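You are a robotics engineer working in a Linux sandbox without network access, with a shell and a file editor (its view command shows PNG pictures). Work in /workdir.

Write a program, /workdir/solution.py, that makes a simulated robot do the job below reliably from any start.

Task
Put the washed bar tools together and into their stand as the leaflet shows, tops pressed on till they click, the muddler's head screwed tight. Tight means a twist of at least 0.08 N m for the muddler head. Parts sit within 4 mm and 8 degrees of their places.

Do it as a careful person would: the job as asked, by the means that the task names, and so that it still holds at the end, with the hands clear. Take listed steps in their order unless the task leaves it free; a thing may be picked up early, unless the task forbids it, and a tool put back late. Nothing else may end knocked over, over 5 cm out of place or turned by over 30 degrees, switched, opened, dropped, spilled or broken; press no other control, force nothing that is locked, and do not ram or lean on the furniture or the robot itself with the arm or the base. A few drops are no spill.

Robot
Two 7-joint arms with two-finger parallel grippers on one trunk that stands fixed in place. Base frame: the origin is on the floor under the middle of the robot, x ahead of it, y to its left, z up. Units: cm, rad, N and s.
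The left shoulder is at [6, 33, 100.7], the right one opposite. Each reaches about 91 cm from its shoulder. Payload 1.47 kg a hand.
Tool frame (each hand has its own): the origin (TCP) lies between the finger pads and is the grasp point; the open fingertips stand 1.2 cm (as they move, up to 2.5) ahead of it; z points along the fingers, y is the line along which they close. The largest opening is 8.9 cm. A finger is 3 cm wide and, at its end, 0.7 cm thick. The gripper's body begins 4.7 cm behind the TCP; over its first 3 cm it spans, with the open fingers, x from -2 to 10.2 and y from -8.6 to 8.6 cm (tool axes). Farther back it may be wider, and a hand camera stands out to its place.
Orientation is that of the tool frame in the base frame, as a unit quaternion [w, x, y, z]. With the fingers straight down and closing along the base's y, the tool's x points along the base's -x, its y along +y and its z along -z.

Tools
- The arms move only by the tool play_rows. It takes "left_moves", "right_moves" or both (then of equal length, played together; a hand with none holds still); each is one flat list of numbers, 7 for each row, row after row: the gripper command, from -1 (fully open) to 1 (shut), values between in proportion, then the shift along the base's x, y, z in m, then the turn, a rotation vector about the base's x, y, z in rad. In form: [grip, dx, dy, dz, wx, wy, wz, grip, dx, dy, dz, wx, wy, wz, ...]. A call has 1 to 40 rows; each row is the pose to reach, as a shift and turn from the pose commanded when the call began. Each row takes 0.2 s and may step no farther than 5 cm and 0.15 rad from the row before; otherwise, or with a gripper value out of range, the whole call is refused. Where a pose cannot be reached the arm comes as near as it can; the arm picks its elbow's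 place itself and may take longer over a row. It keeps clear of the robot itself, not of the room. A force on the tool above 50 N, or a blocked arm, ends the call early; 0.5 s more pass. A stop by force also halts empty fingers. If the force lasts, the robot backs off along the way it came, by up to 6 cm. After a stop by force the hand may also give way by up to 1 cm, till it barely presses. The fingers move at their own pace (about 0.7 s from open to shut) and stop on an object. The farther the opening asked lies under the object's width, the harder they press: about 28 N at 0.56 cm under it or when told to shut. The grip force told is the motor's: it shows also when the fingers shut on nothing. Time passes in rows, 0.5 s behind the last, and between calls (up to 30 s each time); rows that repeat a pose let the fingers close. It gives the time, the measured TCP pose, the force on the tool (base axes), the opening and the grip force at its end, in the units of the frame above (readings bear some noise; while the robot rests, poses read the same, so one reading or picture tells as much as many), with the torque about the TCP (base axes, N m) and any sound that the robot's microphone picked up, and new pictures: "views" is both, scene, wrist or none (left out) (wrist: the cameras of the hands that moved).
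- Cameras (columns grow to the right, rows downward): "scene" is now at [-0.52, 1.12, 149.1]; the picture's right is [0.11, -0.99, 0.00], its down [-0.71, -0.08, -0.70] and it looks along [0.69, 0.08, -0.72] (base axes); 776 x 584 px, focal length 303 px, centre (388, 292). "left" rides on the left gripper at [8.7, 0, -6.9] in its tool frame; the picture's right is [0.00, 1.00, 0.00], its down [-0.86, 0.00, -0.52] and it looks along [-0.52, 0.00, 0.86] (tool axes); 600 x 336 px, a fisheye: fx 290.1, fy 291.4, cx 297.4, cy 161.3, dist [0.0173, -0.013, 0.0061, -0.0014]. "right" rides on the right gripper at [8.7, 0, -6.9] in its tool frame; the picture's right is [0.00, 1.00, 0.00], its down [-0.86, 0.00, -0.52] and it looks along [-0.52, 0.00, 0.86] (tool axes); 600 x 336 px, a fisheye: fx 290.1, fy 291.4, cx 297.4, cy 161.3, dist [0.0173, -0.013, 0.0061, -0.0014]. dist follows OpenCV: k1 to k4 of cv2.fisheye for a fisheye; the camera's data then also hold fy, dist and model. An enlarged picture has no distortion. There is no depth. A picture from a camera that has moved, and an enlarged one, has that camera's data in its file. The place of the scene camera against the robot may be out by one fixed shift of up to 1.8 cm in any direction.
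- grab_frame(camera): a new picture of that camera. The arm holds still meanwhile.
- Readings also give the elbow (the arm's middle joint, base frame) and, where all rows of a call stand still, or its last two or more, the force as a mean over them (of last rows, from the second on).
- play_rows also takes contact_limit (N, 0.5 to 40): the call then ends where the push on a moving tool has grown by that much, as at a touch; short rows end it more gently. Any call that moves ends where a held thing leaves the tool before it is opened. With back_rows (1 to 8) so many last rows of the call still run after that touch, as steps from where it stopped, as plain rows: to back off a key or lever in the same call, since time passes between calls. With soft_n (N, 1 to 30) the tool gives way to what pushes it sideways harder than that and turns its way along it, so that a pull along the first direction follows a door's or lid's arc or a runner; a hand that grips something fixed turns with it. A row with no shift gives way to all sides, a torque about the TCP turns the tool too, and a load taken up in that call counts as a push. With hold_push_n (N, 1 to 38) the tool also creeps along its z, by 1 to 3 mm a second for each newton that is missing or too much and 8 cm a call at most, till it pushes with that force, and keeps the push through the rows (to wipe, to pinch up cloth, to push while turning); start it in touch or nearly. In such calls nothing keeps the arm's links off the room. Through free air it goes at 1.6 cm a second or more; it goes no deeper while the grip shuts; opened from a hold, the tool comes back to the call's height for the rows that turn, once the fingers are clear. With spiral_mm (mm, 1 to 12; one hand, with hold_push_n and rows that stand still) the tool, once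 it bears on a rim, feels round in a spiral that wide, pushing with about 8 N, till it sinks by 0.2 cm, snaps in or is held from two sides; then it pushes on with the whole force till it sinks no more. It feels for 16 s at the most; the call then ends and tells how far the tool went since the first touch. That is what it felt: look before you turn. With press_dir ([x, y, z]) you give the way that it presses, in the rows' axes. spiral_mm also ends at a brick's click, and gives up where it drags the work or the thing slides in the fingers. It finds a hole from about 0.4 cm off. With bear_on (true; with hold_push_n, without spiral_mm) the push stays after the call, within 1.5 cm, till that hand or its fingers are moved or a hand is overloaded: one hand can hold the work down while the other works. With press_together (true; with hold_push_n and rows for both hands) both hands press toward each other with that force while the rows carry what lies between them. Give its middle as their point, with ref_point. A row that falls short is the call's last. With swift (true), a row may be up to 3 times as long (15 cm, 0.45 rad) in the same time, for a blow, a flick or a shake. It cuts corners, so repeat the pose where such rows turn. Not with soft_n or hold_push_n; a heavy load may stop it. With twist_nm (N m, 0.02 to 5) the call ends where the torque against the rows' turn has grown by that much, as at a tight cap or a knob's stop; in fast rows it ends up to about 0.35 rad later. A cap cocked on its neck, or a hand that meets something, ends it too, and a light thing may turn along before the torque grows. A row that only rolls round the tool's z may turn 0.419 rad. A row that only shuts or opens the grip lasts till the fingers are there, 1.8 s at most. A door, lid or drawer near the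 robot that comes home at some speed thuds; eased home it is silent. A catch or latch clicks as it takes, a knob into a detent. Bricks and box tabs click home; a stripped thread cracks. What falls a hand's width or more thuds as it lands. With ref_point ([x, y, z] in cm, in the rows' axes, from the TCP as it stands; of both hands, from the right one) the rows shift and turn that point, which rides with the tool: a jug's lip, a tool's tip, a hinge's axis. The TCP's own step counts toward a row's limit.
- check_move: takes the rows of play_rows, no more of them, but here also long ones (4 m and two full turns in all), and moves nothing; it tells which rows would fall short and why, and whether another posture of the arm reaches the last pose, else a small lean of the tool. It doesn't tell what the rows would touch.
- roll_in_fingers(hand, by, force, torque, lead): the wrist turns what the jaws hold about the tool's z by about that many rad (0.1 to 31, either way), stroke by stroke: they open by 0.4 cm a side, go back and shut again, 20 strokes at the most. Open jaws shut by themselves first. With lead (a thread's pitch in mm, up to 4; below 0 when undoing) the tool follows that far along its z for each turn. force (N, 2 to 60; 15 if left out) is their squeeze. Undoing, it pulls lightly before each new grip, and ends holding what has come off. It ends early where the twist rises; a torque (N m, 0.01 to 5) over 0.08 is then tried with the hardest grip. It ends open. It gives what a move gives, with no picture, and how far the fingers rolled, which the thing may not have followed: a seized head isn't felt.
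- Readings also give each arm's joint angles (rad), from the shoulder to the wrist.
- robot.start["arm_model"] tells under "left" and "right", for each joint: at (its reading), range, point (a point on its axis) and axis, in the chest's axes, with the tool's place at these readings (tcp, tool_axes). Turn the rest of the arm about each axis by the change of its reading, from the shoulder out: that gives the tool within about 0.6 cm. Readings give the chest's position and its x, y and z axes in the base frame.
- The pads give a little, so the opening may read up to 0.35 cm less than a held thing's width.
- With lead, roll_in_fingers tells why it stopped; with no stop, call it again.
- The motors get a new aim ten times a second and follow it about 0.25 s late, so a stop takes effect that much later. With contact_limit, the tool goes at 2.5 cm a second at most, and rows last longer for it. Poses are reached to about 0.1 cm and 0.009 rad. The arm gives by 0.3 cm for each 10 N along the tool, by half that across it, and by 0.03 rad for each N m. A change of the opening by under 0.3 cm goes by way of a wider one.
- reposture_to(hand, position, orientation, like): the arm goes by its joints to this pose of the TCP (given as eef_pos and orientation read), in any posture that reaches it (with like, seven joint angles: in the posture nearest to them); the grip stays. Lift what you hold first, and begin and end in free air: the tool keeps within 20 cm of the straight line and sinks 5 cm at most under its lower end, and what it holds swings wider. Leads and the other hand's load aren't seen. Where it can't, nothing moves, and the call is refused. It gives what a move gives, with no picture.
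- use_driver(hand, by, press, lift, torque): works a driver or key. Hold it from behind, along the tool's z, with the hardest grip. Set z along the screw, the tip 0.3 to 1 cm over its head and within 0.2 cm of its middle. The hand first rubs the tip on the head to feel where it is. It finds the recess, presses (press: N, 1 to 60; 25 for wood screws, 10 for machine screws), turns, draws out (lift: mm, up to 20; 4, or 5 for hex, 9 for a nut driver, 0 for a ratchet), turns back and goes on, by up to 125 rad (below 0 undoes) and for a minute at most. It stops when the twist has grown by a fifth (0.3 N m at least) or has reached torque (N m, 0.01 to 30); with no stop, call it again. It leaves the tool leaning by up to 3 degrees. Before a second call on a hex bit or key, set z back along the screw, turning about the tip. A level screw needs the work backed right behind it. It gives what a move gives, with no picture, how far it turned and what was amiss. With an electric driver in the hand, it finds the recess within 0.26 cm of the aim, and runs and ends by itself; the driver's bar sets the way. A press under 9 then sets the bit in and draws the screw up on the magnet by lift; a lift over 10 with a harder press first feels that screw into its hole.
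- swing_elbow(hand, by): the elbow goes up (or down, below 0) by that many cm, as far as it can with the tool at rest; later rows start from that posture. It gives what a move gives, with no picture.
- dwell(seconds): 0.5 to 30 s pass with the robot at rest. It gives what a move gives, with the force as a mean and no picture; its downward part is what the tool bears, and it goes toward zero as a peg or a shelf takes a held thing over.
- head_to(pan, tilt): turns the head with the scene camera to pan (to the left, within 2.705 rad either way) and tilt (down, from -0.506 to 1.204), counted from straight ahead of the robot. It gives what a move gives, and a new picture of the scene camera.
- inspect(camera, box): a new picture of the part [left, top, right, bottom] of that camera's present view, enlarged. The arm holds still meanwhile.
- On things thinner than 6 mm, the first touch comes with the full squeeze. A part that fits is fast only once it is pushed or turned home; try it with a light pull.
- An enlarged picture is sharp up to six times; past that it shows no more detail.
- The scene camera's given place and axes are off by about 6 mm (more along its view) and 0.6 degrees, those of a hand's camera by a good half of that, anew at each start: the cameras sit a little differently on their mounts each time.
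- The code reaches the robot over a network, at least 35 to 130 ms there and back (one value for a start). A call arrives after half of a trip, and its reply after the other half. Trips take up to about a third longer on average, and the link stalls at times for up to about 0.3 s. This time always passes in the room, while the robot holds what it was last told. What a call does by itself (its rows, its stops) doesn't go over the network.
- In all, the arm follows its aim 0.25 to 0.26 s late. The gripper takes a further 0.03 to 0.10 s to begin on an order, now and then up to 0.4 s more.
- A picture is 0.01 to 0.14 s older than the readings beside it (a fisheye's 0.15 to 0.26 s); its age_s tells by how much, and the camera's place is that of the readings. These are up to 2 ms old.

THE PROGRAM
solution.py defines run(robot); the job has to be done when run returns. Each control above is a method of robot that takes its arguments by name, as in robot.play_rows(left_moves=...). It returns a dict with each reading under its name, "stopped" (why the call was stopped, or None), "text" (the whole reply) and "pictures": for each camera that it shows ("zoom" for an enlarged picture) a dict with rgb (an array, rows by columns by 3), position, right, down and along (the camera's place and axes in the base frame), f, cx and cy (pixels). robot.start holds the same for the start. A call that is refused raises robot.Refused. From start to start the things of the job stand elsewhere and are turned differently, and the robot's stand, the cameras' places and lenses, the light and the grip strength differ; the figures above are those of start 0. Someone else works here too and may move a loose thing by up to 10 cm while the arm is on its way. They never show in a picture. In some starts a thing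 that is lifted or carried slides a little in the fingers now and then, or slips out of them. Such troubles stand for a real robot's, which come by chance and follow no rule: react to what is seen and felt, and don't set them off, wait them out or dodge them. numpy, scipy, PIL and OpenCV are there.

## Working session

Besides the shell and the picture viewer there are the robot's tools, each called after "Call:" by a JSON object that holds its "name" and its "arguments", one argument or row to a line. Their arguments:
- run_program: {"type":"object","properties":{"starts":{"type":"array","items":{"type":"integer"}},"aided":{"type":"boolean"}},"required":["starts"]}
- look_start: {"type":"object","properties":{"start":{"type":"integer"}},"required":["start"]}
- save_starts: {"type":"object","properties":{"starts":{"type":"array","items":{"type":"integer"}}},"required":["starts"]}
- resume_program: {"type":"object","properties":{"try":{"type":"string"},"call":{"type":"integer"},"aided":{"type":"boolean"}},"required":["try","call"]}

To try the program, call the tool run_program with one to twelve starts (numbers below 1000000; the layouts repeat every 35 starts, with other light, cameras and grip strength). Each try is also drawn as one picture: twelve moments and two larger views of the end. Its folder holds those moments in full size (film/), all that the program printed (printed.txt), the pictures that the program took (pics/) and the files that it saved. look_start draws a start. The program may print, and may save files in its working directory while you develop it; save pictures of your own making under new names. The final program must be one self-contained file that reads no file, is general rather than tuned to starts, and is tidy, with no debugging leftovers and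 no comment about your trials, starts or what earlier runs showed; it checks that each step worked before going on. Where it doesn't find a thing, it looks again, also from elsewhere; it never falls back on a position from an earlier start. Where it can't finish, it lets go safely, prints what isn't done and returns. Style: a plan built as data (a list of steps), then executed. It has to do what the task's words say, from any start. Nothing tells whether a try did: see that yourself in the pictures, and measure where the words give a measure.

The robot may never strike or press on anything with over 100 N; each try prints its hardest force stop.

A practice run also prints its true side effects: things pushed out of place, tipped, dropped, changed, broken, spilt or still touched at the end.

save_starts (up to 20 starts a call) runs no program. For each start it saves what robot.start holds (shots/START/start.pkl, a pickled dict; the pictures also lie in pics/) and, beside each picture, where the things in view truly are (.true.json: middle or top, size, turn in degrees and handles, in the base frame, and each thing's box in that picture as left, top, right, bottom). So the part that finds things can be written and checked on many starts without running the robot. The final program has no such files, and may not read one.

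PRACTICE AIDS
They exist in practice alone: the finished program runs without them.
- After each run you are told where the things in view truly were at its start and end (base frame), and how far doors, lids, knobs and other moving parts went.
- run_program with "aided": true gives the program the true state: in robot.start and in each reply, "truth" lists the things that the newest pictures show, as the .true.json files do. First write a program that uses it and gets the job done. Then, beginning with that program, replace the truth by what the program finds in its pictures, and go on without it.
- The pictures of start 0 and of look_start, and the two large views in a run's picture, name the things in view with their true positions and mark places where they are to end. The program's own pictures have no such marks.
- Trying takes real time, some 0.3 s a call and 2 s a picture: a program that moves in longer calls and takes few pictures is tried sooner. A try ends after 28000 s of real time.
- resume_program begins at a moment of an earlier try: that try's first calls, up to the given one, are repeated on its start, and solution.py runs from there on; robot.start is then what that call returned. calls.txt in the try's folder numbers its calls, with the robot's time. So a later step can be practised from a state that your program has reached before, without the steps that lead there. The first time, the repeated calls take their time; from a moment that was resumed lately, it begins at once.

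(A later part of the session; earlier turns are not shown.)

```bash
cd /workdir/dev; cat src/p6_planner.py
```

```text
# --------------------------------------------------------------------------
# Planning grips and paths that touch nothing else
# --------------------------------------------------------------------------

# For each kind: heights of the fingers' lowest corner over its foot, and leans of the tool, best first.
GRIPS = {
    'body': ((5.5, 6.5, 7.6), (30, 20, 40)), 'top': ((3.85,), (25, 15, 35)), 'cap': ((0.5,), (25, 15, 35)),
    'bottle': ((7.7,), (30, 20, 40)), 'pourer': ((1.55,), (20, 28, 12, 36)), 'handle': ((9, 10.4), (30, 20, 40)),
    'head': ((0.7,), (22, 30, 14, 38)), 'reamer': ((7.3,), (30, 20, 40)), 'large thimble': ((4, 4.8), (30, 20, 40)),
    'small thimble': ((3.6,), (30, 20, 40)), 'pick': ((6.7, 5.9), (33, 25, 40, 17)),
    'stirrer': ((9.4, 8), (33, 25, 40)), 'julep': ((3.8,), (46, 54, 60)),
}
# Boxes in the stand's frame that are taken to be full of other things.
BEYOND_WORK_AREA = Boxes([box([-23, 44, -5], [40, 99, 4]), box([-23, -99, -5], [40, -46, 4]),
                          box([17, -99, -5], [40, -39, 32]), box([31, -99, -5], [60, 99, 60])])
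# Heights on the handle and leans of the tool for holding it while its head is screwed on.
HOLDS = ((7.6, 88), (8.4, 88), (6.8, 82))
ROOMY, AMPLE, TIGHT = 1.6, 1.2, 0.45
CRUISE = 97.0
LIFT, SLIDE = 3.0, 1.6
# Leans of the tool against a part's axis, and depths of the axis between the fingers, for parts that are hard to get at.
ODD_PITCHES = (65, 55, 75, 45, 82, 90, 30, 15, 105, 120, 135)
ODD_DEPTHS = (1.7, 1.3, 0.9, 0.6, 0.4, 0.25, 0.12, 0, -0.15, -0.3)

Grip = namedtuple('Grip', 'tool width merit', defaults=[0])
Way = namedtuple('Way', 'hand tool hover opening posture room merit arc', defaults=[0])
Transfer = namedtuple('Transfer', 'grip pick place goal')


def corner_grip(shape, height, pitch):
    """A grip on the part's flanks, as the tool's pose in the part's frame and the width held."""
    R = attitude(0, pitch)
    span = height + np.linspace(0.1, min(4.5, 3 / np.sin(np.radians(pitch))), 20)
    width = round(2 * float(shape.radius_at(span).max()), 2)
    return Grip(Pose([-0.4, 0, height] - R @ [-FINGER_HALF_WIDTH, 0, fingertip(width)], R), width)


def cross_grip(shape, height, pitch, depth):
    """A grip across the part, whose axis passes that deep between the fingers; its merit is the length pinched."""
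    R, heights = attitude(0, pitch), np.arange(0.05, shape.z[-1], 0.1)
    x, _, z = Pose(height * UP + depth * R[:, 2], R).local(heights[:, None] * UP).T
    margins = np.minimum(FINGER_HALF_WIDTH - np.abs(x), np.minimum(-z, z + 4))
    radii = shape.radius_at(heights) * (margins > 0)
    width = round(2 * float(radii.max()), 2)
    pinched = np.clip(margins[radii > radii.max() - 0.1] / np.clip(width / 2, 0.3, 0.8), 0, 1).sum() / 10
    return Grip(Pose(height * UP - R @ [0, 0, fingertip(width) - depth], R), width, min(pinched, 1.5))


def from_side(grip, degrees):
    return grip._replace(tool=Pose(R=about_z(degrees)) @ grip.tool)


def grips(thing):
    """The usual grips on a thing, best first; for one with a blade, also from several sides."""
    plain = [corner_grip(thing.shape, height, pitch) for height, pitch in itertools.product(*GRIPS[thing.kind])]
    return [from_side(grip, side) for grip in plain for side in (fan(6, 11) if thing.shape.blade else [0])]


@functools.cache
def odd_grips(shape):
    """For each lean and height the grips across a part, deepest first, that hold it well and meet no wider part."""
    flanks = np.vstack([shape.skin + 0.2 * UP, shape.skin - 0.2 * UP])
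    heights = np.arange(0.25 * shape.length, shape.z[-1] + 1.6, max(0.4, shape.length / 13))
    families = [[cross_grip(shape, height, pitch, depth) for depth in ODD_DEPTHS]
                for pitch, height in itertools.product(ODD_PITCHES, heights)]
    return [[grip._replace(merit=grip.merit - 0.06 * norm(grip.tool.apply([0, 0, 1.5]) - shape.centre))
             for grip in family if grip.merit > 0.55
             and clearance(flanks, grip.tool, round(grip.width + 0.2, 1), 0.3) > 0] for family in families]


def underside(pose):
    """The side of a tilted part that faces down."""
    return bearing(-pose.R[2])


def askew(pose):
    return 15 < pose.tilt < 165


def lowest(tool, gap):
    return (gripper(gap).skin @ tool.R[2]).min() + tool.p[2]


def at_cruise(tool, gap):
    """The pose, lifted if need be till the gripper is above all loose things."""
    return tool + max(0, CRUISE - lowest(tool, gap)) * UP


def parked(hand):
    return Pose([38, hand.side * 48, 114], attitude(-hand.side * 10, 30))


def is_parked(hand):
    return norm(hand.aim.p - parked(hand).p) < 1


def clearance(points, tool, gap, limit=ROOMY):
    """The distance from the gripper to the nearest of the points, up to the limit."""
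    shape, (x, y, z) = gripper(gap), tool.R.T @ points.T - (tool.p @ tool.R)[:, None]
    low, high = shape.bounds[0] - limit, shape.bounds[1] + limit
    near = (z > low[2]) & (z < high[2]) & (y > low[1]) & (y < high[1]) & (x > low[0]) & (x < high[0])
    return shape.distance(np.c_[x[near], y[near], z[near]]).min(initial=limit)


def ease(transfer):
    """How good an odd transfer is: a good pinch, room at both ends, and a tool that does not end up level."""
    grip, pick, place, _ = transfer
    return grip.merit + pick.merit + min(pick.room, 0.8) + min(place.room, 0.8) - 2 * max(place.tool.axis[2], -0.45)


class Space:
    """Everything that a hand must keep clear of; the fingers may come close to the host of their part."""

    def __init__(self, world, *ignored, host=None, extra=()):
        things = world.known(*ignored)
        self.stand = world.stand.pose
        self.host = host.cloud() if host else np.zeros((0, 3))
        self.blocks = [thing for thing in things if isinstance(thing.shape, Block)]
        clouds = [thing.cloud() for thing in things if thing not in self.blocks and thing is not host]
        clouds += [thing.pose.apply(thing.shape.skin + 2 * thing.shape.skin_normals)
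                   for thing in things if thing.kind in ('carafe', 'kettle')]
        self.points = np.vstack([*clouds, *extra, np.zeros((1, 3))])
        self.tree = cKDTree(self.points)

    def over_surfaces(self, points):
        """How far each point is from the counter and the blocks."""
        return np.min([points[:, 2] - COUNTER,
                       *(block.shape.solid.distance(block.pose.local(points)) for block in self.blocks)], 0)

    def room(self, tool, gap, limit=ROOMY):
        """The gripper's clearance, up to the limit; the fingertips may all but touch a support."""
        shape = gripper(gap)
        skin = tool.apply(shape.skin)
        low = skin[:, 2] < COUNTER + 7
        surfaces = self.over_surfaces(skin[low])
        surfaces[(shape.skin[low, 2] > -1) & (surfaces > 0.12)] += AMPLE
        beyond = BEYOND_WORK_AREA.distance(self.stand.local(skin[::9])) + TIGHT
        return min(clearance(self.points, tool, gap, limit), surfaces.min(initial=limit), beyond.min())

    def room_for_part(self, shape, pose, limit=ROOMY):
        return min(self.tree.query(pose.apply(shape.skin[::2]), distance_upper_bound=limit)[0].min(), limit)

    def room_for_arm(self, hand, posture):
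        limbs = hand.arm.limbs(posture)
        over_counter = limbs.skin[self.stand.local(limbs.skin)[:, 0] > WORK_AREA[0][0] - 2]
        return min(limbs.distance(self.points[::3]).min(), over_counter[:, 2].min(initial=np.inf) - COUNTER)


class Planner:
    """Plans grips and paths; a pose of the tool at which a grip has failed is used again only for want of another."""

    def __init__(self, world):
        self.world, self.failed = world, []

    def posture(self, hand, tool):
        """An easy posture for a pose of the tool, or None."""
        seeds = [EASY_POSTURE + [-np.radians(hand.heading_to(tool.p)), 0, 0, 0, 0, 0, roll] for roll in (0, 2, -2)]
        if tool.axis[2] > -0.3:
            seeds = [LEVEL_POSTURE * [hand.side, 1, hand.side, 1, hand.side, 1, hand.side]]
        elif tool.R[2, 0] > 0.15 and tool.axis[0] > 0:
            seeds = seeds[:1]
        for seed in seeds:
            q = hand.arm.solve(tool, seed, 30)
            if q is not None and hand.arm.easy(q):
                return q
        return None

    def way(self, hand, thing, pose, grip, space, lift):
        """The roomiest way for the hand to come to, or leave, a grip on the thing at this pose, or None."""
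        tool = pose @ grip.tool
        room = min(space.room(tool + z * UP, grip.width) for z in np.linspace(0, lift, int(lift / 1.7) + 2))
        if any(norm(tool.p - other.p) < 0.6 and np.trace(tool.R.T @ other.R) > 2.95 for other in self.failed):
            room = min(room, TIGHT + 0.01)
        fits = room >= TIGHT and clearance(space.host, tool, grip.width, 0.3) > 0.12
        posture = self.posture(hand, tool) if fits else None
        if posture is None or space.room_for_arm(hand, posture) < 1:
            return None
        cloud, ahead = np.vstack([pose.apply(thing.shape.skin), space.host]), unit(level(tool.axis))
        back = (cloud @ ahead).min() - (tool.apply([FINGER_HALF_WIDTH, 0, 2.55]) @ ahead) - 1.2
        exits = [UP * (cloud[:, 2].max() + 1.2 - lowest(tool, grip.width))] if tool.axis[2] < -0.3 else []
        if tool.axis @ ahead > 0.3:
            exits += [tool.axis * back / (tool.axis @ ahead), ahead * back]
        strain = 0.12 * (np.abs(posture - EASY_POSTURE)[[2, 4, 6]].sum() + 2 * max(0, 1.1 - posture[3]))
        strain += 0.3 * (abs(posture[5]) < 0.12)
        best = None
        for rank, (shift, slack) in enumerate(itertools.product(exits, (1.8, 1.2))):
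            opening, hover, free = min(round(grip.width + slack, 2), FULL_GAP), tool + shift, room
            needed = max(TIGHT, best.merit + strain + 0.05 * rank if best else 0)
            for p in [tool, *polyline([tool, hover, hover + 3 * UP], 1.3)]:
                if free >= needed:
                    free = min(free, space.room(p, opening)) if clearance(cloud, p, opening, 0.3) >= 0.2 else 0
            if free >= needed and hand.arm.follow(posture, polyline([tool, hover, at_cruise(hover, opening) + UP], 3)):
                best = Way(hand, tool, hover, opening, posture, free, free - 0.05 * rank - strain)
        return best

    def best_way(self, hand, thing, pose, grip, space, lift, heading=None):
        """The best way to a grip, or None; a round part may be taken from any side."""
        wanted = about_z(hand.heading_to(pose.p) if heading is None else heading) @ [1, 0, -3]
        natural = (underside(pose) if askew(pose) else bearing(wanted @ pose.R)) - bearing(grip.tool.axis)
        spins = [180 * round(natural / 180)] if thing.shape.blade else natural + np.array(fan(15, 6))
        poses = [spun(pose, spin) for spin in spins]
        bounds = [space.room(p @ grip.tool, min(round(grip.width + 1.2, 2), FULL_GAP)) for p in poses]
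        best = None
        for bound, pose in sorted(zip(bounds, poses), key=lambda pair: -round(pair[0], 1)):
            if bound < TIGHT or (best and best.room > bound - 0.15):
                break
            way = self.way(hand, thing, pose, grip, space, lift)
            if way and (not best or way.merit > best.merit):
                best = way
        return best

    def space_around(self, thing, ignored):
        """The space in which a thing is to be picked up."""
        host = self.world.goal(thing).host
        on_host = host and host.pose and norm(level(thing.middle - host.middle)) < 2
        return Space(self.world, thing, *ignored, host=host if on_host else None)

    def can_carry(self, thing, transfer, space):
        grip, pick, place, goal = transfer
        return self.route(pick.hand, pick.tool + (self.world.sunk(thing) + LIFT) * UP, pick.posture,
                          place.tool + (goal.depth + LIFT) * UP, grip.width, space, (thing.shape, grip.tool.inverse()))[0]

    def transfer(self, thing, goal, ignored=()):
        """The best hand, usual grip and ways to take a standing thing and bring it to the goal, or None."""
        if thing.pose.tilt > 15:
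            return None
        here, there = self.space_around(thing, ignored), Space(self.world, thing, *ignored, host=goal.host)
        whole, lift = Space(self.world, thing, *ignored), self.world.sunk(thing) + LIFT
        best, best_merit, choice = None, -np.inf, grips(thing)
        hands = sorted(self.world.hands, key=lambda hand: -hand.side * (thing.pose.p[1] + goal.pose.p[1]))
        for (h, hand), (g, grip) in itertools.product(enumerate(hands), enumerate(choice)):
            place = self.best_way(hand, thing, goal.pose, grip, there, goal.depth + LIFT)
            pick = place and self.best_way(hand, thing, thing.pose, grip, here, lift)
            if not pick:
                continue
            merit = min(pick.merit, place.merit) + 0.2 * (pick.merit + place.merit) - 0.2 * g / len(choice) - 0.05 * h
            if merit > best_merit and self.can_carry(thing, Transfer(grip, pick, place, goal), whole):
                best, best_merit = Transfer(grip, pick, place, goal), merit
                if min(pick.room, place.room) >= AMPLE:
                    break
        return best

    def odd_picks(self, thing, space):
        """For each hand, lean and height, a grip that it can get on a thing and the way to it."""
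        pose, lift = thing.pose, self.world.sunk(thing) + LIFT
        sides = underside(pose) + np.array(fan(15, 3)) if askew(pose) else range(0, 360, 15)
        for family in odd_grips(thing.shape):
            options = []
            for side in sides:
                for grip in (from_side(grip, side) for grip in family):
                    room = space.room(pose @ grip.tool, min(round(grip.width + 1.2, 2), FULL_GAP))
                    if room >= TIGHT:
                        options.append((min(room, AMPLE) + grip.merit - abs((pose @ grip.tool).R[2, 1]), grip))
                    if room >= AMPLE:
                        break
            for hand in self.world.hands:
                outward = 0.6 * unit(level(pose.p - hand.arm.shoulder)) @ pose.R
                ranked = sorted(options, key=lambda option: -option[0] - outward @ option[1].tool.axis)[:7]
                ways = ((grip, self.way(hand, thing, pose, grip, space, lift)) for _, grip in ranked)
                yield from itertools.islice(((grip, way) for grip, way in ways if way), 1)

    def stopovers(self, thing):
        """Places to set a part down so as to take it anew: seated, standing, about to tip upright, or lying."""
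        shape = thing.shape
        if thing.name in RACKED:
            seat = self.world.rack_seat(thing)
            yield from [seat] * (not self.world.collides(thing, seat.pose) and norm(seat.pose.p - thing.pose.p) > 1)
        tilts = [0] * (thing.name in LOOSE) + [22] * bool(shape.length < 2.3 * shape.r[1]) + [90]
        for tilt in tilts:
            for heading in fan(50, 1) if tilt else [0]:
                R = about_z(heading) @ about_y(tilt)
                resting = Pose((shape.sag(R.T[2:])[0] + 0.2 * bool(tilt)) * UP - R @ shape.centre, R)
                yield from itertools.islice(self.free_spots(thing, resting), 3)

    def rescue(self, thing, goal, ignored=()):
        """A transfer for a part that no usual grip gets, to its goal or else to a stopover, or None."""
        whole = Space(self.world, thing, *ignored)
        picks = list(self.odd_picks(thing, self.space_around(thing, ignored)))
        for end in itertools.chain([goal], self.stopovers(thing)) if picks else ():
            there = Space(self.world, thing, *ignored, host=end.host)
            transfers = [Transfer(grip, pick, self.best_way(pick.hand, thing, end.pose, grip, there, end.depth + LIFT), end)
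                         for grip, pick in picks]
            for transfer in sorted((t for t in transfers if t.place), key=lambda t: -ease(t))[:8]:
                if self.can_carry(thing, transfer, whole):
                    return transfer
        return None

    def delivery(self, hand, goal, heading):
        """The way to the goal for a load as it really sits in the fingers, and the path to above it."""
        thing, grip, drop = hand.load, Grip(hand.hold.inverse(), hand.gap), goal.depth + LIFT
        space, whole = Space(self.world, thing, host=goal.host), Space(self.world, thing)
        for by in (0, -30, 30):
            way = self.best_way(hand, thing, goal.pose, grip, space, drop, heading + by)
            path = way and self.route(hand, hand.aim, hand.joints, way.tool + drop * UP, grip.width, whole,
                                      (thing.shape, hand.hold))[0]
            if path:
                return way, path
        raise Trouble(f'there is no clear way on with the {thing.name}')

    def free_spots(self, thing, resting=Pose(), sweep=()):
        """Places on the counter for a thing, well clear of all else and of the gripper's sweep, handiest first."""
        space, (low, high), found = Space(self.world, thing), self.world.area(-4), []
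        for xy in sorted(lattice(low, high, 2), key=lambda xy: norm(xy - thing.pose.p[:2]) + 1.5 * norm(xy * [1, 0.5])):
            pose = resting + [*xy, COUNTER]
            cloud = pose.apply(thing.shape.skin[::2])
            if (all(norm(xy - other) > 7 for other in found) and cloud[:, 0].min() > low[0]
                    and space.room_for_part(thing.shape, pose, 4) >= 4
                    and all(block.shape.solid.distance(block.pose.local(cloud)).min() > 2.5 for block in space.blocks)
                    and all(clearance(cloud, tool, gap, 2.5) >= 2.5 for tool, gap in sweep)):
                found.append(xy)
                yield Goal(None, pose.p, 0, pose.R)

    def way_home(self, hand, start, posture, gap, extra=()):
        """A path for the empty hand up and back to where it can swing freely, and its posture there."""
        space = Space(self.world, extra=extra)
        for end in (parked(hand), Pose([self.world.stand.pose.p[0] - 14, hand.side * 28, 118], start.R)):
            path, last = self.route(hand, start, posture, end, gap, space)
            if path:
                return path, last
        return None, None

    def screwing(self, head, handle, ignored=()):
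        """Ways for one hand to hold the handle from the front and for the other to turn the head, or None."""
        best, best_merit = None, -np.inf
        space = Space(self.world, handle, head, *ignored)
        for holder, turner in itertools.permutations(self.world.hands):
            holds = [self.way(holder, handle, spun(handle.pose, heading - handle.pose.yaw),
                              cross_grip(handle.shape, height, pitch, 1.2), space, 0)
                     for (height, pitch), heading in itertools.product(HOLDS, fan(8, 4))]
            for hold in sorted(filter(None, holds), key=lambda way: -round(way.room, 1))[:6]:
                stroke = self.stroke(turner, head, handle, hold)
                merit = stroke and min(hold.room, stroke.room) + stroke.arc / 100
                if stroke and merit > best_merit:
                    best, best_merit = (hold, stroke), merit
                if best_merit > AMPLE + 0.7:
                    return best
        return best

    def stroke(self, hand, head, handle, hold):
        """The longest clockwise turn of the head that keeps clear of the holding hand, or None."""
        holder = hold.tool.apply(gripper(hold.opening).skin)
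        space, best, best_merit = Space(self.world, head, host=handle, extra=[holder]), None, 0
        for grip in grips(head):
            start = None
            for heading in range(80, -81, -10):
                pose = spun(head.pose, heading - head.pose.yaw)
                tool = pose @ grip.tool
                free = min(space.room(tool + z * UP, grip.width + 1.2) for z in (0, -0.6))
                postures = start and free > 0.8 and hand.arm.follow(posture, [tool])
                if postures and angle < 90:
                    posture, angle, room = postures[-1], angle + 10, min(room, free)
                    if angle >= 40 and angle + 40 * room > best_merit:
                        best, best_merit = start._replace(room=room, arc=angle), angle + 40 * room
                else:
                    start = free > 0.8 and self.way(hand, head, pose, grip, space, 0)
                    posture, angle, room = start and start.posture, 0, free
        return best

    def route(self, hand, start, posture, goal, gap, space, load=None):
        """The corners of a clear path that the arm can follow, and its last posture.

        A load, given as its shape and its pose in the tool frame, is kept low, but has room to slide a little.
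        """
        def clear(tool):
            if not load:
                return space.room(tool, gap, 3) > 2.5
            shape, parts = load[0], [tool @ load[1] + -sag * UP for sag in (SLIDE, 0)]
            return (space.over_surfaces(parts[0].apply(shape.skin)).min() > 1.2 and space.room(tool, gap) > 1.5
                    and all(space.room_for_part(shape, part) > 1.2 for part in parts))

        def paths():
            floor = min(start.p[2], goal.p[2])
            if not load:
                floor = min(CRUISE + max(pose.p[2] - lowest(pose, gap) for pose in (start, goal)), 112)
            roll = np.diff([wrapped(pose.yaw + 180 - hand.heading_to(pose.p)) for pose in (start, goal)])[0]
            halfway = start.R @ turn(rotvec(start.R.T @ about_z(-roll) @ goal.R) / 2)
            for height, pull in itertools.product(np.arange(floor, 122, 1.0), (0, 7, 14)):
                a, b = (pose.at_height(max(height, pose.p[2])) for pose in (start, goal))
                middle = Pose((a.p + b.p) / 2 - [pull, 0, 0], about_z(roll / 2) @ halfway)
                if not (pull and load and middle.p[0] < self.world.area()[0][0] + 6):
                    yield [a, middle, b] if pull or abs(roll) > 90 else [a, b]

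        clear_paths = (path for path in paths() if all(map(clear, [path[0], path[-1], *polyline(path, 1.5)])))
        for path in itertools.islice(clear_paths, 12):
            postures = hand.arm.follow(posture, polyline([start, *path, goal], 2.5))
            if postures and min(space.room_for_arm(hand, q) for q in postures[::3]) > 1:
                return [*path, goal], postures[-1]
        return None, None
```

```bash
cd /workdir/dev; sed -n 1,300p src/p7_job.py
```

```text
# --------------------------------------------------------------------------
# Looking around
# --------------------------------------------------------------------------

SEARCHES = 2


class Lookout:
    """Finds the things, and finds them again when they have moved."""

    def __init__(self, eyes, world, planner):
        self.eyes, self.world, self.planner = eyes, world, planner
        self.frames, self.first_views = [], []

    def from_head(self):
        """Enlarged views of the two halves of the work area."""
        return [self.eyes.part('scene', frame) for frame in self.frames]

    def retire(self, hand):
        hand.rise(110)
        hand.swing(parked(hand), EASY_POSTURE)

    def from_above(self, hand, points):
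        """Views straight down on each of the points."""
        views = []
        for point in points:
            R = attitude(hand.heading_to(point), 30)
            hand.move(Pose(point - R @ self.eyes.on_tool[hand.name].p, R).at_height(104))
            self.eyes.steady()
            views.append(self.eyes.whole(hand.name))
        return views

    def sweep(self, hand):
        """Views of the hand's half of the work area."""
        tour = ((-11, 29), (7, 29), (7, 9), (-11, 9))
        return self.from_above(hand, [self.world.stand.pose.p + [x, hand.side * y, 0] for x, y in tour])

    def around_stand(self, hand):
        """Enlarged views of the stand from three sides."""
        views, stand = [], self.world.stand
        for aside, pitch in ((-35, 35), (0, 48), (35, 35)):
            hand.move(self.eyes.aim_at(hand, stand.middle + 2 * UP, hand.heading_to(stand.middle) + aside, pitch, 102))
            self.eyes.steady()
            views.append(self.eyes.part(hand.name, (150, 0, 450, 280)))
        return views

    def around_point(self, point, reach):
        """Enlarged views of a place from above and from the sides, taken by the nearest hand that can."""
        views, space = [], Space(self.world)
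        for hand in sorted(self.world.hands, key=lambda hand: norm(point - hand.arm.shoulder)):
            for aside, pitch in ((0, 35), (-45, 55), (45, 55), (0, 62)):
                tool = self.eyes.aim_at(hand, point, hand.heading_to(point) + aside, pitch, 104)
                path = len(views) < 3 and self.planner.route(hand, hand.aim, hand.joints, tool, hand.gap, space)[0]
                if path:
                    with contextlib.suppress(Blocked):
                        hand.move(*path)
                    self.eyes.steady()
                    views.append(self.eyes.zoom(hand.name, point + corners([-reach, -reach, -2], [reach, reach, 4])))
            if not is_parked(hand):
                self.retire(hand)
        return views

    def survey(self):
        """Find the stand, set the cameras right by it, and find everything else."""
        world, stand = self.world, self.world.stand
        for pan, tilt in ((0, 0.75), (0.3, 0.6), (-0.3, 0.9)):
            wide = self.eyes.turn_head(pan, tilt)
            stand.pose = world.find_block(stand, [wide], np.array([45, -25]), np.array([90, 25]))
            if stand.pose:
                break
        else:
            raise Trouble('the stand is not in sight')
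        self.frames = [self.eyes.frame('scene', stand.pose.p + corners([-22, y, -4], [20, y + 50, 8])) for y in (-4, -46)]
        halves, above, close = self.from_head(), [], []
        for hand in world.hands:
            above += self.sweep(hand)
            close += self.around_stand(hand)
            self.retire(hand)
        calibrate([stand], close + halves, (2, 0.6, 0.25, 0.12, 0.06, 0.06))
        for name in BYSTANDERS:
            low, high = (stand.pose.p[:2] + corner for corner in BYSTANDERS[name])
            world.assign(world.standing_guesses(world[name], [wide], low, high), [wide, *halves])
        rack = world.find_block(world.rack, halves, *world.area()) or world.find_block(world.rack, above, *world.area())
        if not rack:
            raise Trouble('the rack is not in sight')
        world.rack.pose = world.refit(world.rack, halves + above, rack).pose
        stand.anchor, world.rack.anchor, self.first_views = stand.pose, world.rack.pose, halves
        self.identify(halves + above)

    def identify(self, views):
        """Find the missing things in the views."""
        world = self.world
        head = [view for view in views if view.camera.name == 'scene']
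        world.assign([(thing, goal.pose) for thing in world.missing() for goal in world.homes(thing)], views)
        for group in (head, [view for view in views if view not in head]):
            world.assign([guess for thing in world.missing() if thing.name not in RACKED
                          for guess in world.standing_guesses(thing, group, *world.search_area(thing))], views)

    def hunt(self, thing, head):
        """Look closely wherever a part may have fallen, till it is found."""
        world, best, area = self.world, Fit(None, 0.45 if thing.searches else 0.6), self.world.area(6)
        for view, first in zip(head, self.first_views):
            view.novel = view.changes(first) & view.open_counter(*area) & first.open_counter(*area)
        for point, doubt in world.suspect_points(thing, head):
            close = self.around_point(point, thing.shape.bound + doubt)
            for view in close:
                view.novel = view.open_counter(*area)
            best = best_of([best, world.fit_fallen(thing, head, close, point)])
            if best.score > GOOD:
                break
        thing.pose, thing.astray, thing.faint = best.pose, False, False

    def keep_track(self):
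        """With both hands parked, check the whole scene, and search for what has gone."""
        world, head = self.world, self.from_head()
        for block in (world.stand, world.rack):
            world.track_block(block, head)
        for thing in world.check(world.on_counter(), head):
            thing.lose()
        sought, views = [thing for thing in world.missing() if thing.searches < SEARCHES], list(head)
        for thing in [thing for thing in sought if thing.astray]:
            self.hunt(thing, head)
            thing.searches += 1
        self.identify(views)
        for thing in sought:
            if not thing.pose and thing.last_pose and thing.name not in BYSTANDERS:
                self.hunt(thing, head)
        for hand in world.hands:
            if not all(thing.pose for thing in sought):
                views += self.sweep(hand)
                self.retire(hand)
                self.identify(views)
        for thing in world.missing():
            thing.searches += 1
            if thing.name in BYSTANDERS:
                thing.pose, thing.faint = thing.last_pose, True

    def glance(self, hand):
        """Make sure that what the hand's camera shows of the counter is as it was."""
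        self.eyes.steady()
        world = self.world
        near = [thing for thing in world.on_counter() if thing.name in LOOSE or norm(thing.middle - hand.pose.p) < 35]
        gone = world.check([*near, world.stand, world.rack], [self.eyes.whole(hand.name)])
        for thing in gone:
            if thing.anchor:
                thing.faint = True
            else:
                thing.lose()
        if gone:
            raise Trouble('no longer in place: ' + ', '.join(thing.name for thing in gone))

    def close_ups(self, hand, points):
        """An enlarged view of the points from the hand, then one from the head, made to agree on the nearer block."""
        world = self.world
        block = min((world.stand, world.rack), key=lambda b: b.shape.solid.distance(b.pose.local(points)).min())
        near = block.shape.solid.distance(block.pose.local(points)).min() < 1
        self.eyes.steady()
        view = self.eyes.zoom(hand.name, points)
        if near:
            world.follow_block(block, view)
        yield view
        view = self.eyes.zoom('scene', points)
        if near:
            register(view, block, world.known(block))
        yield view

    def confirm(self, hand, thing):
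        """Look closely at a thing that rests under the hand, and note just where it is."""
        views = []
        for view in self.close_ups(hand, np.vstack([thing.cloud(), around(thing.pose.p, 3)])):
            views.append(view)
            found = self.world.refit(thing, views)
            if found.score > GOOD:
                break
        if found.score > LIKELY and self.world.reversed(thing, found.pose, views[:1]):
            thing.pose = end_for_end(thing.shape, found.pose)
            raise Trouble(f'the {thing.name} is the other way round')
        if found.score > DOUBTFUL:
            thing.pose = found.pose
        elif not thing.faint:
            thing.lose()
            raise Trouble(f'the {thing.name} is not where it was')

    def last_look(self):
        """Look at all that stands in the stand from two sides, and forget what is not there."""
        world, views = self.world, self.from_head()
        for hand in world.hands:
            hand.move(self.eyes.aim_at(hand, world.stand.middle + 6 * UP, hand.heading_to(world.stand.middle), 50, 112))
            self.eyes.steady()
            views.append(self.eyes.zoom(hand.name, np.vstack([world.stand.cloud(), world.stand.cloud() + 14 * UP])))
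            self.retire(hand)
        for thing in world.check([world[name] for name in LOOSE + RACKED if world.in_place(world[name])], views):
            thing.lose()
        if world.missing():
            for thing in world.missing():
                thing.searches = 0
            self.keep_track()


# --------------------------------------------------------------------------
# Handling the parts
# --------------------------------------------------------------------------

# Where to try a part's foot, from where the pictures put it.
TAPS = ((0, 0), (0, 0), (0.1, 0), (-0.1, 0), (0, 0.1), (0, -0.1), (0.15, 0.15), (-0.15, -0.15), (0.15, -0.15),
        (-0.15, 0.15))
SIGHT_HEIGHT = 2.4
PRESS_FORCES = (14, 20, 26)
THREAD_PITCH = 0.15
FULL_THREAD = 1080
FIRM_TORQUE, LEAST_TORQUE = 0.15, 0.1


class Job:
    def __init__(self, robot):
        self.link = Link(robot)
        self.hands = [Hand(self.link, name) for name in ('left', 'right')]
        self.world = World(self.hands)
        self.eyes = Eyes(self.link, self.hands)
        self.planner = Planner(self.world)
        self.lookout = Lookout(self.eyes, self.world, self.planner)
        self.fastened, self.screwed = set(), 0

    def begin(self):
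        for hand in self.hands:
            hand.swing(parked(hand), EASY_POSTURE)
        self.lookout.survey()

    def other_arm(self, hand):
        other = self.hands[hand is self.hands[0]]
        return [other.pose.apply(gripper(other.gap).skin), other.arm.limbs(other.joints).skin]

    @contextlib.contextmanager
    def trying(self, way):
        """Remember a way on which the arm is blocked, so that another is planned next time."""
        try:
            yield
        except Blocked:
            self.planner.failed.append(way.tool)
            raise

    def reach(self, way, thing):
        """Bring the open hand from its parking place round a thing; returns how the grip had to shift."""
        hand, planned = way.hand, thing.pose
        path, posture = self.planner.way_home(hand, way.hover, hand.arm.solve(way.hover, way.posture), way.opening,
                                              self.other_arm(hand))
        if not path:
            raise Trouble(f'there is no clear way to the {thing.name}')
        hand.swing(path[-1], posture)
        hand.move(*path[-2::-1], opening=way.opening)
        self.lookout.glance(hand)
        if hand.feel(way.hover.p - hand.aim.p, 4, 0.5):
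            self.missed(thing, way.tool, 'the hand met something over it')
        self.lookout.confirm(hand, thing)
        self.lookout.glance(hand)
        pinch = planned.local(way.tool.apply([0, 0, 1.5]))[2] * UP
        shift = thing.pose.apply(pinch) - planned.apply(pinch)
        if norm(shift) > max(0.3, way.room - 0.3) or thing.pose.axis @ planned.axis < 0.97:
            raise Trouble(f'the {thing.name} is not as it seemed from afar')
        hand.move(way.hover + shift)
        hand.way_out = way.hover + shift
        if not hand.feel(way.tool.p - way.hover.p, 4, 0.5):
            hand.trim(np.zeros(3), way.tool.p + shift, 0.08)
        elif norm(way.tool.p + shift - hand.pose.p) < 0.3 and askew(planned):
            hand.move(hand.aim + 0.1 * UP)
        else:
            self.missed(thing, way.tool, 'the fingers met something on their way to it')
        return shift

    def missed(self, thing, tool, why):
        """Give up a grip; the thing is then looked at anew."""
        self.planner.failed.append(tool)
        thing.lose(astray=True)
        raise Trouble(f'no grip on the {thing.name}: {why}')

    def close_on(self, hand, thing, width):
        hand.grip(0)
        if not width - 0.45 < hand.gap < width + 0.3 or hand.gap < 0.12:
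            self.missed(thing, hand.aim, f'the fingers closed to {hand.gap} cm where it is {width} cm wide')

    def withdraw(self, hand):
        """Open the hand and draw it back from the part it was at."""
        if hand.way_out:
            hand.load = None
            hand.grip(hand.free_opening)
            way_out, hand.way_out = hand.way_out, None
            hand.move(way_out)

    def park(self, hand):
        self.withdraw(hand)
        if not is_parked(hand):
            path, _ = self.planner.way_home(hand, hand.aim, hand.joints, hand.gap, self.other_arm(hand))
            if path:
                hand.move(*path)
            self.lookout.retire(hand)

    def touch_down(self, hand):
        """Bring the fingertips all but onto the surface, if that is near, so that they get round a thin part."""
```

```bash
cd /workdir/dev; sed -n 300,540p src/p7_job.py; cat src/p8_plan.py; cat hook.py inject.py case.py
```

```text
        """Bring the fingertips all but onto the surface, if that is near, so that they get round a thin part."""
        if Space(self.world).over_surfaces(hand.pose.apply(gripper(hand.gap).skin)).min() < 0.5:
            if hand.feel(-0.7 * UP, 3, 0.08):
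                hand.move(hand.aim + 0.08 * UP)

    def fetch(self, thing, transfer):
        hand, lift, pose = transfer.pick.hand, self.world.sunk(thing) + LIFT, thing.pose
        hand.free_opening = transfer.pick.opening
        hand.origin = next((home for home in self.world.homes(thing) if norm(home.pose.p - pose.p) < 0.6),
                           Goal(None, pose.p, 0, pose.R))
        self.reach(transfer.pick, thing)
        if transfer.grip.width < 1.5:
            self.touch_down(hand)
        self.close_on(hand, thing, transfer.grip.width)
        hand.take(thing)
        self.fastened.discard(thing)
        if hand.feel(lift * UP, 10, 0.4):
            raise Trouble(f'the {thing.name} does not come free')
        hand.way_out = None

    def line_up(self, hand, goal, height, aside=(0, 0)):
        """Hold the load as it is to rest, but this high over the rim; returns how far it had to be moved."""
        part, place = hand.pose @ hand.hold, goal.pose
        R = turn(np.cross(part.axis, place.axis))
        if hand.load.shape.blade and goal.base:
            R = about_z(wrapped(place.yaw - Pose(R=R @ part.R).yaw, 180)) @ R
        foot = place.p + [*aside, goal.depth + height]
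        hand.move(hand.aim.turned(R, part.p) + (foot - part.p))
        hand.trim(hand.hold.p, foot, 0.15 * min(height, 1))
        return max(norm(level(foot - part.p)), norm(rotvec(R)) * 5)

    def sight(self, hand, goal):
        """Look at the load and at where it is to go."""
        thing = hand.load
        points = [thing.cloud(), around(goal.pose.p + goal.depth * UP, 3)]
        points += [around(goal.host.pose.p + 3 * UP, 3)] if goal.host else []
        views = list(self.lookout.close_ups(hand, np.vstack(points)))
        self.world.refit_load(hand, views)
        if self.world.reversed(thing, thing.pose, views[:1]) and goal is not hand.origin:
            origin = end_for_end(thing.shape, hand.origin.pose)
            hand.hold, hand.origin = end_for_end(thing.shape, hand.hold), Goal(None, origin.p, 0, origin.R)
            raise Trouble(f'the {thing.name} is the other way round')
        if goal.host:
            found = self.world.refit(goal.host, views, reaches=(0.15, 0.08, 0.05))
            if found.score > LIKELY:
                goal.host.pose = found.pose

    def short_of(self, hand, goal):
        return (hand.pose @ hand.hold).p[2] - goal.pose.p[2]

    def lower(self, hand, goal):
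        """Let the load down till it meets something; True unless that was the rim, which then tells its height."""
        hand.feel(-(self.short_of(hand, goal) + 0.6) * UP, 3, 0.15)
        over_rim = self.short_of(hand, goal) - goal.depth
        if not goal.base or over_rim < -0.45:
            return True
        hand.hold = hand.pose.inverse() @ (hand.pose @ hand.hold + -max(0, over_rim) * UP)
        return False

    def seat(self, hand, goal):
        """Push the load lightly home; True if it is so far in that it may be let go."""
        if goal.base and self.short_of(hand, goal) > 0.25:
            hand.feel(-(self.short_of(hand, goal) + 0.3) * UP, 7, 0.15)
        return self.short_of(hand, goal) < max(0.6, goal.depth / 2)

    def press(self, hand, goal):
        """Press the load down till it clicks; True if it did."""
        for force in PRESS_FORCES:
            if 'snap' not in self.link.sounds:
                hand.play([hand.aim] * 10, hold_push_n=force, press_dir=[0, 0, -1])
        hand.move(hand.aim + 0.03 * max(0, hand.reading('wrist_force')[2] - 2) * UP)
        return 'snap' in self.link.sounds and 'pop' not in self.link.sounds

    def bring_over(self, hand, goal, heading):
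        """Carry the load to over its goal, and see how it sits in the fingers; returns the way to the goal."""
        for _ in range(5):
            way, path = self.planner.delivery(hand, goal, heading)
            there = norm(path[-1].p - hand.aim.p) < 2 and norm(rotvec(path[-1].R @ hand.aim.R.T)) < 0.2
            if not (there or hand.carry(*path)):
                self.world.refit_load(hand, list(self.lookout.close_ups(hand, hand.load.cloud())))
                continue
            self.line_up(hand, goal, SIGHT_HEIGHT)
            self.sight(hand, goal)
            if self.line_up(hand, goal, SIGHT_HEIGHT) < 0.35:
                return way
        raise Trouble(f'the {hand.load.name} does not line up with its place')

    def deliver(self, hand, goal, heading, clicks=False):
        """Carry the load to its goal, seat it and let go of it."""
        thing = hand.load
        for aside in TAPS:
            way = self.bring_over(hand, goal, heading)
            heading = bearing(way.tool.axis)
            self.line_up(hand, goal, 0.3, aside)
            self.link.sounds.clear()
            if self.lower(hand, goal) and (self.press if clicks else self.seat)(hand, goal):
                break
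            hand.feel((goal.depth + SIGHT_HEIGHT - self.short_of(hand, goal)) * UP, 12, 0.3)
        else:
            raise Trouble(f'the {thing.name} does not go in')
        if clicks:
            self.fastened.add(thing)
        hand.free_opening, hand.way_out = way.opening, hand.aim + (way.hover.p - way.tool.p)
        self.withdraw(hand)
        if goal.pose.tilt > 5:
            thing.lose(astray=True)
        else:
            thing.pose, thing.faint = Pose(goal.pose.p, about_z(thing.pose.yaw)), False
            self.lookout.confirm(hand, thing)

    def convey(self, thing, transfer, clicks=False):
        with self.trying(transfer.pick):
            self.fetch(thing, transfer)
        with self.trying(transfer.place):
            self.deliver(transfer.pick.hand, transfer.goal, bearing(transfer.place.tool.axis), clicks)

    def make_room(self, plan, *busy):
        """Make a plan with plan(ignored things), or None; loose parts that are in its way are moved aside first."""
        found = plan(())
        if found:
            return found
        waiting = [thing for thing in self.world.known(*busy) if thing.name in LOOSE and thing.on_counter()]
        ways = [way for way in plan(waiting) or () if isinstance(way, Way)]
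        sweep = [(tool, way.opening) for way in ways
                 for tool in [way.tool, *polyline([way.tool, way.hover, at_cruise(way.hover, way.opening)], 1.5)]]
        moved = [self.set_aside(thing, sweep) for thing in waiting
                 if thing.pose and any(clearance(thing.cloud(), tool, gap) < AMPLE for tool, gap in sweep)]
        if not all(thing.pose for thing in busy):
            raise Trouble(f'the {busy[0].name} is out of sight')
        return plan(()) if any(moved) else None

    def set_aside(self, thing, sweep):
        """Move a loose part out of the gripper's sweep; False if there is no way to."""
        spots = list(itertools.islice(self.planner.free_spots(thing, sweep=sweep), 4))
        transfers = itertools.chain((self.planner.transfer(thing, spot) for spot in spots),
                                    (self.planner.rescue(thing, spot) for spot in spots[:1]))
        transfer = next(filter(None, transfers), None)
        if transfer:
            self.convey(thing, transfer)
            self.park(transfer.pick.hand)
            self.lookout.keep_track()
        return bool(transfer)

    def put(self, thing, clicks=False):
        """Bring a part to its place, or, if no one grip does that, a step nearer to it."""
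        goal = self.world.goal(thing)
        transfer = (self.make_room(functools.partial(self.planner.transfer, thing, goal), thing)
                    or self.make_room(functools.partial(self.planner.rescue, thing, goal), thing))
        if not transfer:
            raise Stuck(f'no grip on the {thing.name} keeps clear of the other things')
        self.convey(thing, transfer, clicks and transfer.goal is goal)

    def press_on(self, thing):
        self.put(thing, clicks=True)

    def twist(self, turner, holder, head):
        """The torque (N m) with which the turning hand tightens the head against the holding hand."""
        self.eyes.steady()
        torques = [hand.reading('torque') + np.cross(hand.pose.p - head.pose.p, hand.reading('wrist_force')) / 100
                   for hand in (turner, holder)]
        return (torques[0] - torques[1])[2] / 2

    def tighten(self, turner, holder, head):
        """Turn on by small steps; True once the twist is firm, or stays high enough while the fingers slip."""
        twists = []
        for _ in range(10):
            turner.play([turner.aim.turned(about_z(-angle), head.pose.p) for angle in (1, 2)])
            twists.append(self.twist(turner, holder, head))
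            if twists[-1] >= FIRM_TORQUE:
                return True
        return min(np.median(twists[-6:]), twists[-1]) >= LEAST_TORQUE

    def screw(self, head):
        """Hold the handle with one hand, and turn its head with the other till it is tight."""
        if not self.world.in_place(head):
            return self.put(head)
        handle, width = self.world.goal(head).host, 2 * head.shape.radius
        ways = self.make_room(functools.partial(self.planner.screwing, head, handle), head, handle)
        if not ways:
            raise Stuck('the two hands find no room at the muddler')
        hold, way = ways
        holder, turner = hold.hand, way.hand
        holder.free_opening, turner.free_opening = hold.opening, way.opening
        with self.trying(hold):
            self.reach(hold, handle)
        self.close_on(holder, handle, 2 * handle.shape.radius)
        with self.trying(way):
            start = way.tool + self.reach(way, head)
        arc = [start.turned(about_z(-angle), head.pose.p) + -angle / 360 * THREAD_PITCH * UP
               for angle in np.linspace(0, way.arc, int(way.arc / 7) + 2)]
        for _ in range(int(2 * FULL_THREAD / way.arc)):
            self.close_on(turner, head, width)
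            stiff = turner.play(arc[1:], twist_nm=FIRM_TORQUE)
            if stiff and self.screwed > FULL_THREAD / 4 and self.tighten(turner, holder, head):
                self.fastened.add(head)
                head.pose = head.pose + -FULL_THREAD / 360 * THREAD_PITCH * UP
                return
            back = [pose for pose in arc[::-1] if wrapped(pose.yaw - turner.aim.yaw) > 0]
            if stiff and self.screwed <= FULL_THREAD / 4:
                turner.play(back)  # It has started askew: undo this stroke.
                back = []
            self.screwed += way.arc
            turner.grip(width + 0.9)
            turner.play(back)
        raise Trouble('it does not get tight')

    def put_back(self, hand):
        if hand.load and not hand.way_out:
            self.deliver(hand, hand.origin, bearing(hand.pose.axis))

    def let_go(self, hand):
        """Let a load that has no place down on what is under it."""
        if hand.load and not hand.way_out:
            thing, hand.way_out = hand.load, hand.aim
            hand.feel((COUNTER - thing.cloud()[:, 2].min() - 0.5) * UP, 2, 0.3)
            hand.load = None
            thing.lose(astray=True)

    def tidy_up(self):
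        """Put back whatever is still held, and park the hands."""
        for hand in sorted(self.hands, key=lambda hand: -hand.pose.p[2]):
            for action in (self.put_back, self.let_go, self.park):
                try:
                    action(hand)
                except Trouble as trouble:
                    print(trouble)
            self.park(hand)

    def safely(self, action, *arguments):
        """Do something and tidy up, whatever comes of it; returns the trouble that it met, or None."""
        try:
            action(*arguments)
        except Trouble as trouble:
            print(trouble)
            return trouble
        finally:
            self.tidy_up()


# --------------------------------------------------------------------------
# The plan
# --------------------------------------------------------------------------

Step = namedtuple('Step', 'action part')
PLAN = [
    Step(Job.put, 'body'),
    Step(Job.press_on, 'top'),
    Step(Job.press_on, 'cap'),
    Step(Job.put, 'stirrer 2'),
    Step(Job.put, 'julep'),
    Step(Job.put, 'stirrer 1'),
    Step(Job.put, 'reamer'),
    Step(Job.put, 'handle'),
    Step(Job.put, 'bottle'),
    Step(Job.press_on, 'pourer'),
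    Step(Job.put, 'head'),
    Step(Job.screw, 'head'),
    Step(Job.put, 'large thimble'),
    Step(Job.put, 'small thimble'),
    Step(Job.put, 'pick 1'),
    Step(Job.put, 'pick 2'),
    Step(Job.put, 'pick 3'),
    Step(Job.put, 'pick 4'),
]
ATTEMPTS, ROUNDS = 6, 3


def is_done(job, step):
    thing = job.world[step.part]
    return job.world.in_place(thing) and (step.action is Job.put or thing in job.fastened)


def is_ready(job, step):
    """Whether the step's part is in sight, and what it goes on is in place."""
    thing = job.world[step.part]
    host = job.world.goal(thing).host
    return thing.pose and (not host or job.world.in_place(host))


def attempt(job, step):
    """Try a step once, and look at what has come of it; False if there is no use in trying again for now."""
    trouble = job.safely(step.action, job, job.world[step.part])
    job.safely(job.lookout.keep_track)
    return not isinstance(trouble, Stuck)


def run(robot):
    job = Job(robot)
    try:
        job.begin()
        for _ in range(ROUNDS):
            for step in PLAN:
                for _ in range(ATTEMPTS):
                    if is_done(job, step) or not is_ready(job, step) or not attempt(job, step):
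                        break
            job.safely(job.lookout.last_look)
            if all(is_done(job, step) for step in PLAN):
                break
    except Trouble as trouble:
        print(f'stopped: {trouble}')
    undone = [f'{step.action.__name__} {step.part}' for step in PLAN if not is_done(job, step)]
    print('not done: ' + ', '.join(undone) if undone else 'all done')


# ---- development hook: logging only ----
import pickle as _pk, time as _tm, traceback as _tb, builtins as _bi
_S = dict(job=None, log=[], t0=_tm.time(), out=open('trace.txt', 'w'))
def _say(*a):
    job = _S['job']
    _bi.print('#%d t%.0f' % (len(_S['log']), job.link.readings.get('t', 0) if job else 0), *a, file=_S['out'], flush=True)
def print(*a):
    _say('PRINT', *a); _bi.print('#%d' % len(_S['log']), *a)
def _P(p): return None if p is None else (p.p.copy(), p.R.copy())
def _f(p): return 'None' if p is None else '[%.2f %.2f %.2f] tilt %.1f yaw %.0f' % (*p.p, p.tilt, p.yaw)
def _snap():
    j = _S['job']
    return dict(things={n: _P(t.pose) for n, t in j.world.things.items()}, mounts={n: _P(c.mount) for n, c in j.eyes.cameras.items()},
                hands={h.name: (h.load and h.load.name, _P(h.hold), _P(h.aim)) for h in j.hands}, fast=[t.name for t in j.fastened])
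_call = Link.call
def _call2(self, name, **k):
    snap = _snap()
    try: r = _call(self, name, **k)
    except Trouble as e:
        _say('REFUSED', name, e); raise
    rec = {a: b for a, b in r.items() if a != 'pictures'}
    rec['pictures'] = {c: {a: b for a, b in p.items() if a != 'rgb'} for c, p in (r.get('pictures') or {}).items()}
    _S['log'].append(dict(name=name, args=k, reply=rec, snap=snap))
    heard = [l for l in r['text'].splitlines() if l.startswith('heard')]
    if heard or r.get('stopped') or 'hold_push_n' in k or 'twist_nm' in k:
        h = 'left' if 'left_moves' in k or k.get('hand') == 'left' else 'right'
        _say('  ', name, h, {a: b for a, b in k.items() if 'moves' not in a and a != 'press_dir'}, heard, (r.get('stopped') or '')[:90], r.get(h + '_eef_pos'), 'F', r.get(h + '_wrist_force'), 'T', r.get(h + '_torque'), 'g', r.get(h + '_finger_gap'))
    return r
Link.call = _call2
def _wrap(cls, name, show):
    old = getattr(cls, name)
    def new(*a, **k):
        t = _tm.time(); r = old(*a, **k)
        try:
            s = show(r, *a, **k)
            if s: _say(name, s, '(%.0fs)' % (_tm.time() - t))
        except Exception: _say(_tb.format_exc())
        return r
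    setattr(cls, name, new)
def _truth(thing, n=2):
    if not thing.pose: return ''
    T = [t for e in _S['log'][-n:][::-1] for t in e['reply'].get('truth') or []]
    T = [t for t in T if thing.kind.split()[-1] in t['name']]
    t = min(T, key=lambda t: norm(np.array(t['centre']) - thing.middle), default=None)
    return '' if not t else 'TRUE d%s yaw %s %s' % (np.round(thing.middle - t['centre'], 2), t['yaw'] + 90, {a: b for a, b in t.items() if 'tilt' in a or 'lean' in a})
def _way(w): return '%s p%.0f h%.0f r%.1f o%.1f' % (w.hand.name, 180 - w.tool.tilt, bearing(w.tool.axis), w.room, w.opening)
_fit = fit
def fit(*a, **k):
    r = _fit(*a, **k); _S['best'] = max(_S.get('best', -1), r.score); _S['n'] = _S.get('n', 0) + 1; _S['last'] = r.score; return r
_rl = World.refit_load
def _rl2(self, hand, views):
    old = hand.pose @ hand.hold; _S['best'] = -1; _S['n'] = 0
    try: _rl(self, hand, views)
    finally:
        new = hand.pose @ hand.hold
        _say('in hand', hand.load.name, _f(new), 'moved', np.round(new.p - old.p, 2), 'score %.2f n%d' % (_S['best'], _S['n']), _truth(hand.load))
World.refit_load = _rl2
_wrap(Planner, 'transfer', lambda r, s, thing, *a: thing.name + ' ' + (_way(r.pick) + ' -> ' + _way(r.place) if r else 'NONE'))
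_wrap(Planner, 'rescue', lambda r, s, thing, *a: thing.name + ' ' + _f(thing.pose) + ' ' + (_way(r.pick) + ' -> ' + _way(r.place) + ' m%.1f w%.2f ' % (r.grip.merit, r.grip.width) + (r.goal.base.name if r.goal.base else _f(r.goal.pose)) if r else 'NONE'))
_wrap(World, 'fit_fallen', lambda r, s, thing, head, close, point: '%s at %s views %d: %s score %.2f' % (thing.name, np.round(point, 1), len(close), _f(r.pose), r.score))
_wrap(Lookout, 'hunt', lambda r, s, thing, head: '%s %s %s' % (thing.name, _f(thing.pose), _truth(thing, 8)))
_wrap(Hand, 'carry', lambda r, *a: '' if r else 'BUMP')
_wrap(Planner, 'screwing', lambda r, *a: ' | '.join(_way(w) + ' arc %d' % w.arc for w in r) if r else 'NONE')
_rf = World.refit
def _rf2(*a, **k):
    r = _rf(*a, **k); _S['last'] = r.score; return r
World.refit = _rf2
_wrap(Lookout, 'confirm', lambda r, s, hand, thing: '%s %s score %.2f %s stand %s' % (thing.name, _f(thing.pose), _S['last'], _truth(thing), np.round(s.world.stand.pose.p[:2], 2)))
_id = Lookout.identify
def _id2(s, views):
    m = s.world.missing(); t = _tm.time(); _id(s, views)
    if m: _say('identify', [(x.name, _f(x.pose), x.faint) for x in m] if len(m) < 6 else [x.name for x in s.world.missing()], '(%.0fs)' % (_tm.time() - t))
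Lookout.identify = _id2
_wrap(Job, 'twist', lambda r, s, *a: '%.3f screwed %d' % (r, s.screwed))
_wrap(Lookout, 'last_look', lambda r, s: 'missing %s' % [t.name for t in s.world.missing()])
_wrap(Lookout, 'survey', lambda r, s: '\n' + '\n'.join('      %s %s' % (n, _f(t.pose)) for n, t in s.world.things.items()))
_wrap(Job, 'lower', lambda r, s, hand, goal: '%s %s short %.2f off %s' % (hand.load.name, r, s.short_of(hand, goal), np.round(((hand.pose @ hand.hold).p - goal.pose.p)[:2], 2)))
_wrap(Job, 'close_on', lambda r, s, hand, thing, width: '%s gap %.2f of %.2f F%s' % (thing.name, hand.gap, width, hand.reading('wrist_force')))
_init = Job.__init__
def _init2(self, robot):
    _init(self, robot); _S['job'] = self
Job.__init__ = _init2
_att = attempt
def attempt(job, step):
    _say('=====', step.action.__name__, step.part); r = _att(job, step); _dump(job.link.robot); return r
def _dump(robot):
    st = {a: b for a, b in robot.start.items() if a != 'pictures'}
    st['pictures'] = {c: {a: b for a, b in p.items() if a != 'rgb'} for c, p in robot.start['pictures'].items()}
    _pk.dump(dict(start=st, log=_S['log'], end=_snap()), open('log.pkl', 'wb'))
_run = run
def run(robot):
    try: _run(robot)
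    except Exception:
        _say(_tb.format_exc()); _bi.print(_tb.format_exc()[-400:])
    finally:
        import resource; _dump(robot); _say('real time %.0f s cpu %.0f s mem %.0f MB' % (_tm.time() - _S['t0'], _tm.process_time(), resource.getrusage(0).ru_maxrss / 1e3))


# ---- development: let chosen parts fall on purpose, then recover through the normal program ----
import os, random
def _variant():
    for i in range(999):
        try: os.makedirs(f'/tmp/var/{i}'); return i
        except FileExistsError: pass
_carry = Hand.carry
def _carry2(hand, *path):
    name = hand.load.name; rnd = _S['rnd']
    if not _S['drops'].get(name): return _carry(hand, *path)
    _S['drops'][name] -= 1
    rows = polyline([hand.aim, *path], 1.0); k = rnd.randrange(len(rows))
    tip = rnd.choice(_S['tips'])
    if tip:
        k = rnd.randrange(max(1, len(rows) // 2))
    hand.move(*[p for p in path if norm(level(p.p - hand.aim.p)) < 0.1][:1], *polyline([hand.aim, *path], 6)[:1 + k // 6]) if False else hand.play(rows[:k + 1])
    if tip:
        axis = about_z(rnd.uniform(-70, 70)) @ hand.aim.R[:, 1]
        hand.move(hand.aim + 1.5 * UP, (hand.aim + 1.5 * UP).turned(turn(-axis * np.radians(tip)), hand.aim.p + 1.5 * UP))
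    _say('DROP', name, k, 'tip', tip, _f(hand.pose @ hand.hold))
    op = min(hand.gap + 1.0, FULL_GAP); flat = [1 - 2 * op / FULL_GAP, 0, 0, 0, 0, 0, 0] * 4 + [1, 0, 0, 0, 0, 0, 0] * 4
    stopped = hand.link.call('play_rows', **{f'{hand.name}_moves': flat})['stopped']
    hand._mind_load(stopped)
    return _carry(hand, *path)
Hand.carry = _carry2
_run3 = run
def run(robot):
    v = _variant(); _S['rnd'] = random.Random(v + SEED)
    parts, drops, _S['tips'] = CASES[v % len(CASES)]
    _S['drops'] = dict(drops); PLAN[:] = [s for s in PLAN if s.part in parts]
    _say('CASE', v, parts, drops); _run3(robot)
SEED = 100
_T = (0, 0, 0, 25)
CASES = [(('stirrer 2', 'julep', 'stirrer 1'), {'stirrer 2': 1, 'julep': 1}, _T),
         (('reamer', 'handle', 'bottle', 'pourer'), dict(reamer=1, bottle=1, pourer=1), _T),
         (('handle', 'head', 'large thimble'), {'handle': 1, 'head': 1, 'large thimble': 1}, _T),
         (('small thimble', 'pick 1', 'pick 2'), {'small thimble': 1, 'pick 1': 1, 'pick 2': 1}, _T),
         (('body', 'top', 'cap'), dict(body=1, top=1, cap=1), _T)]
```

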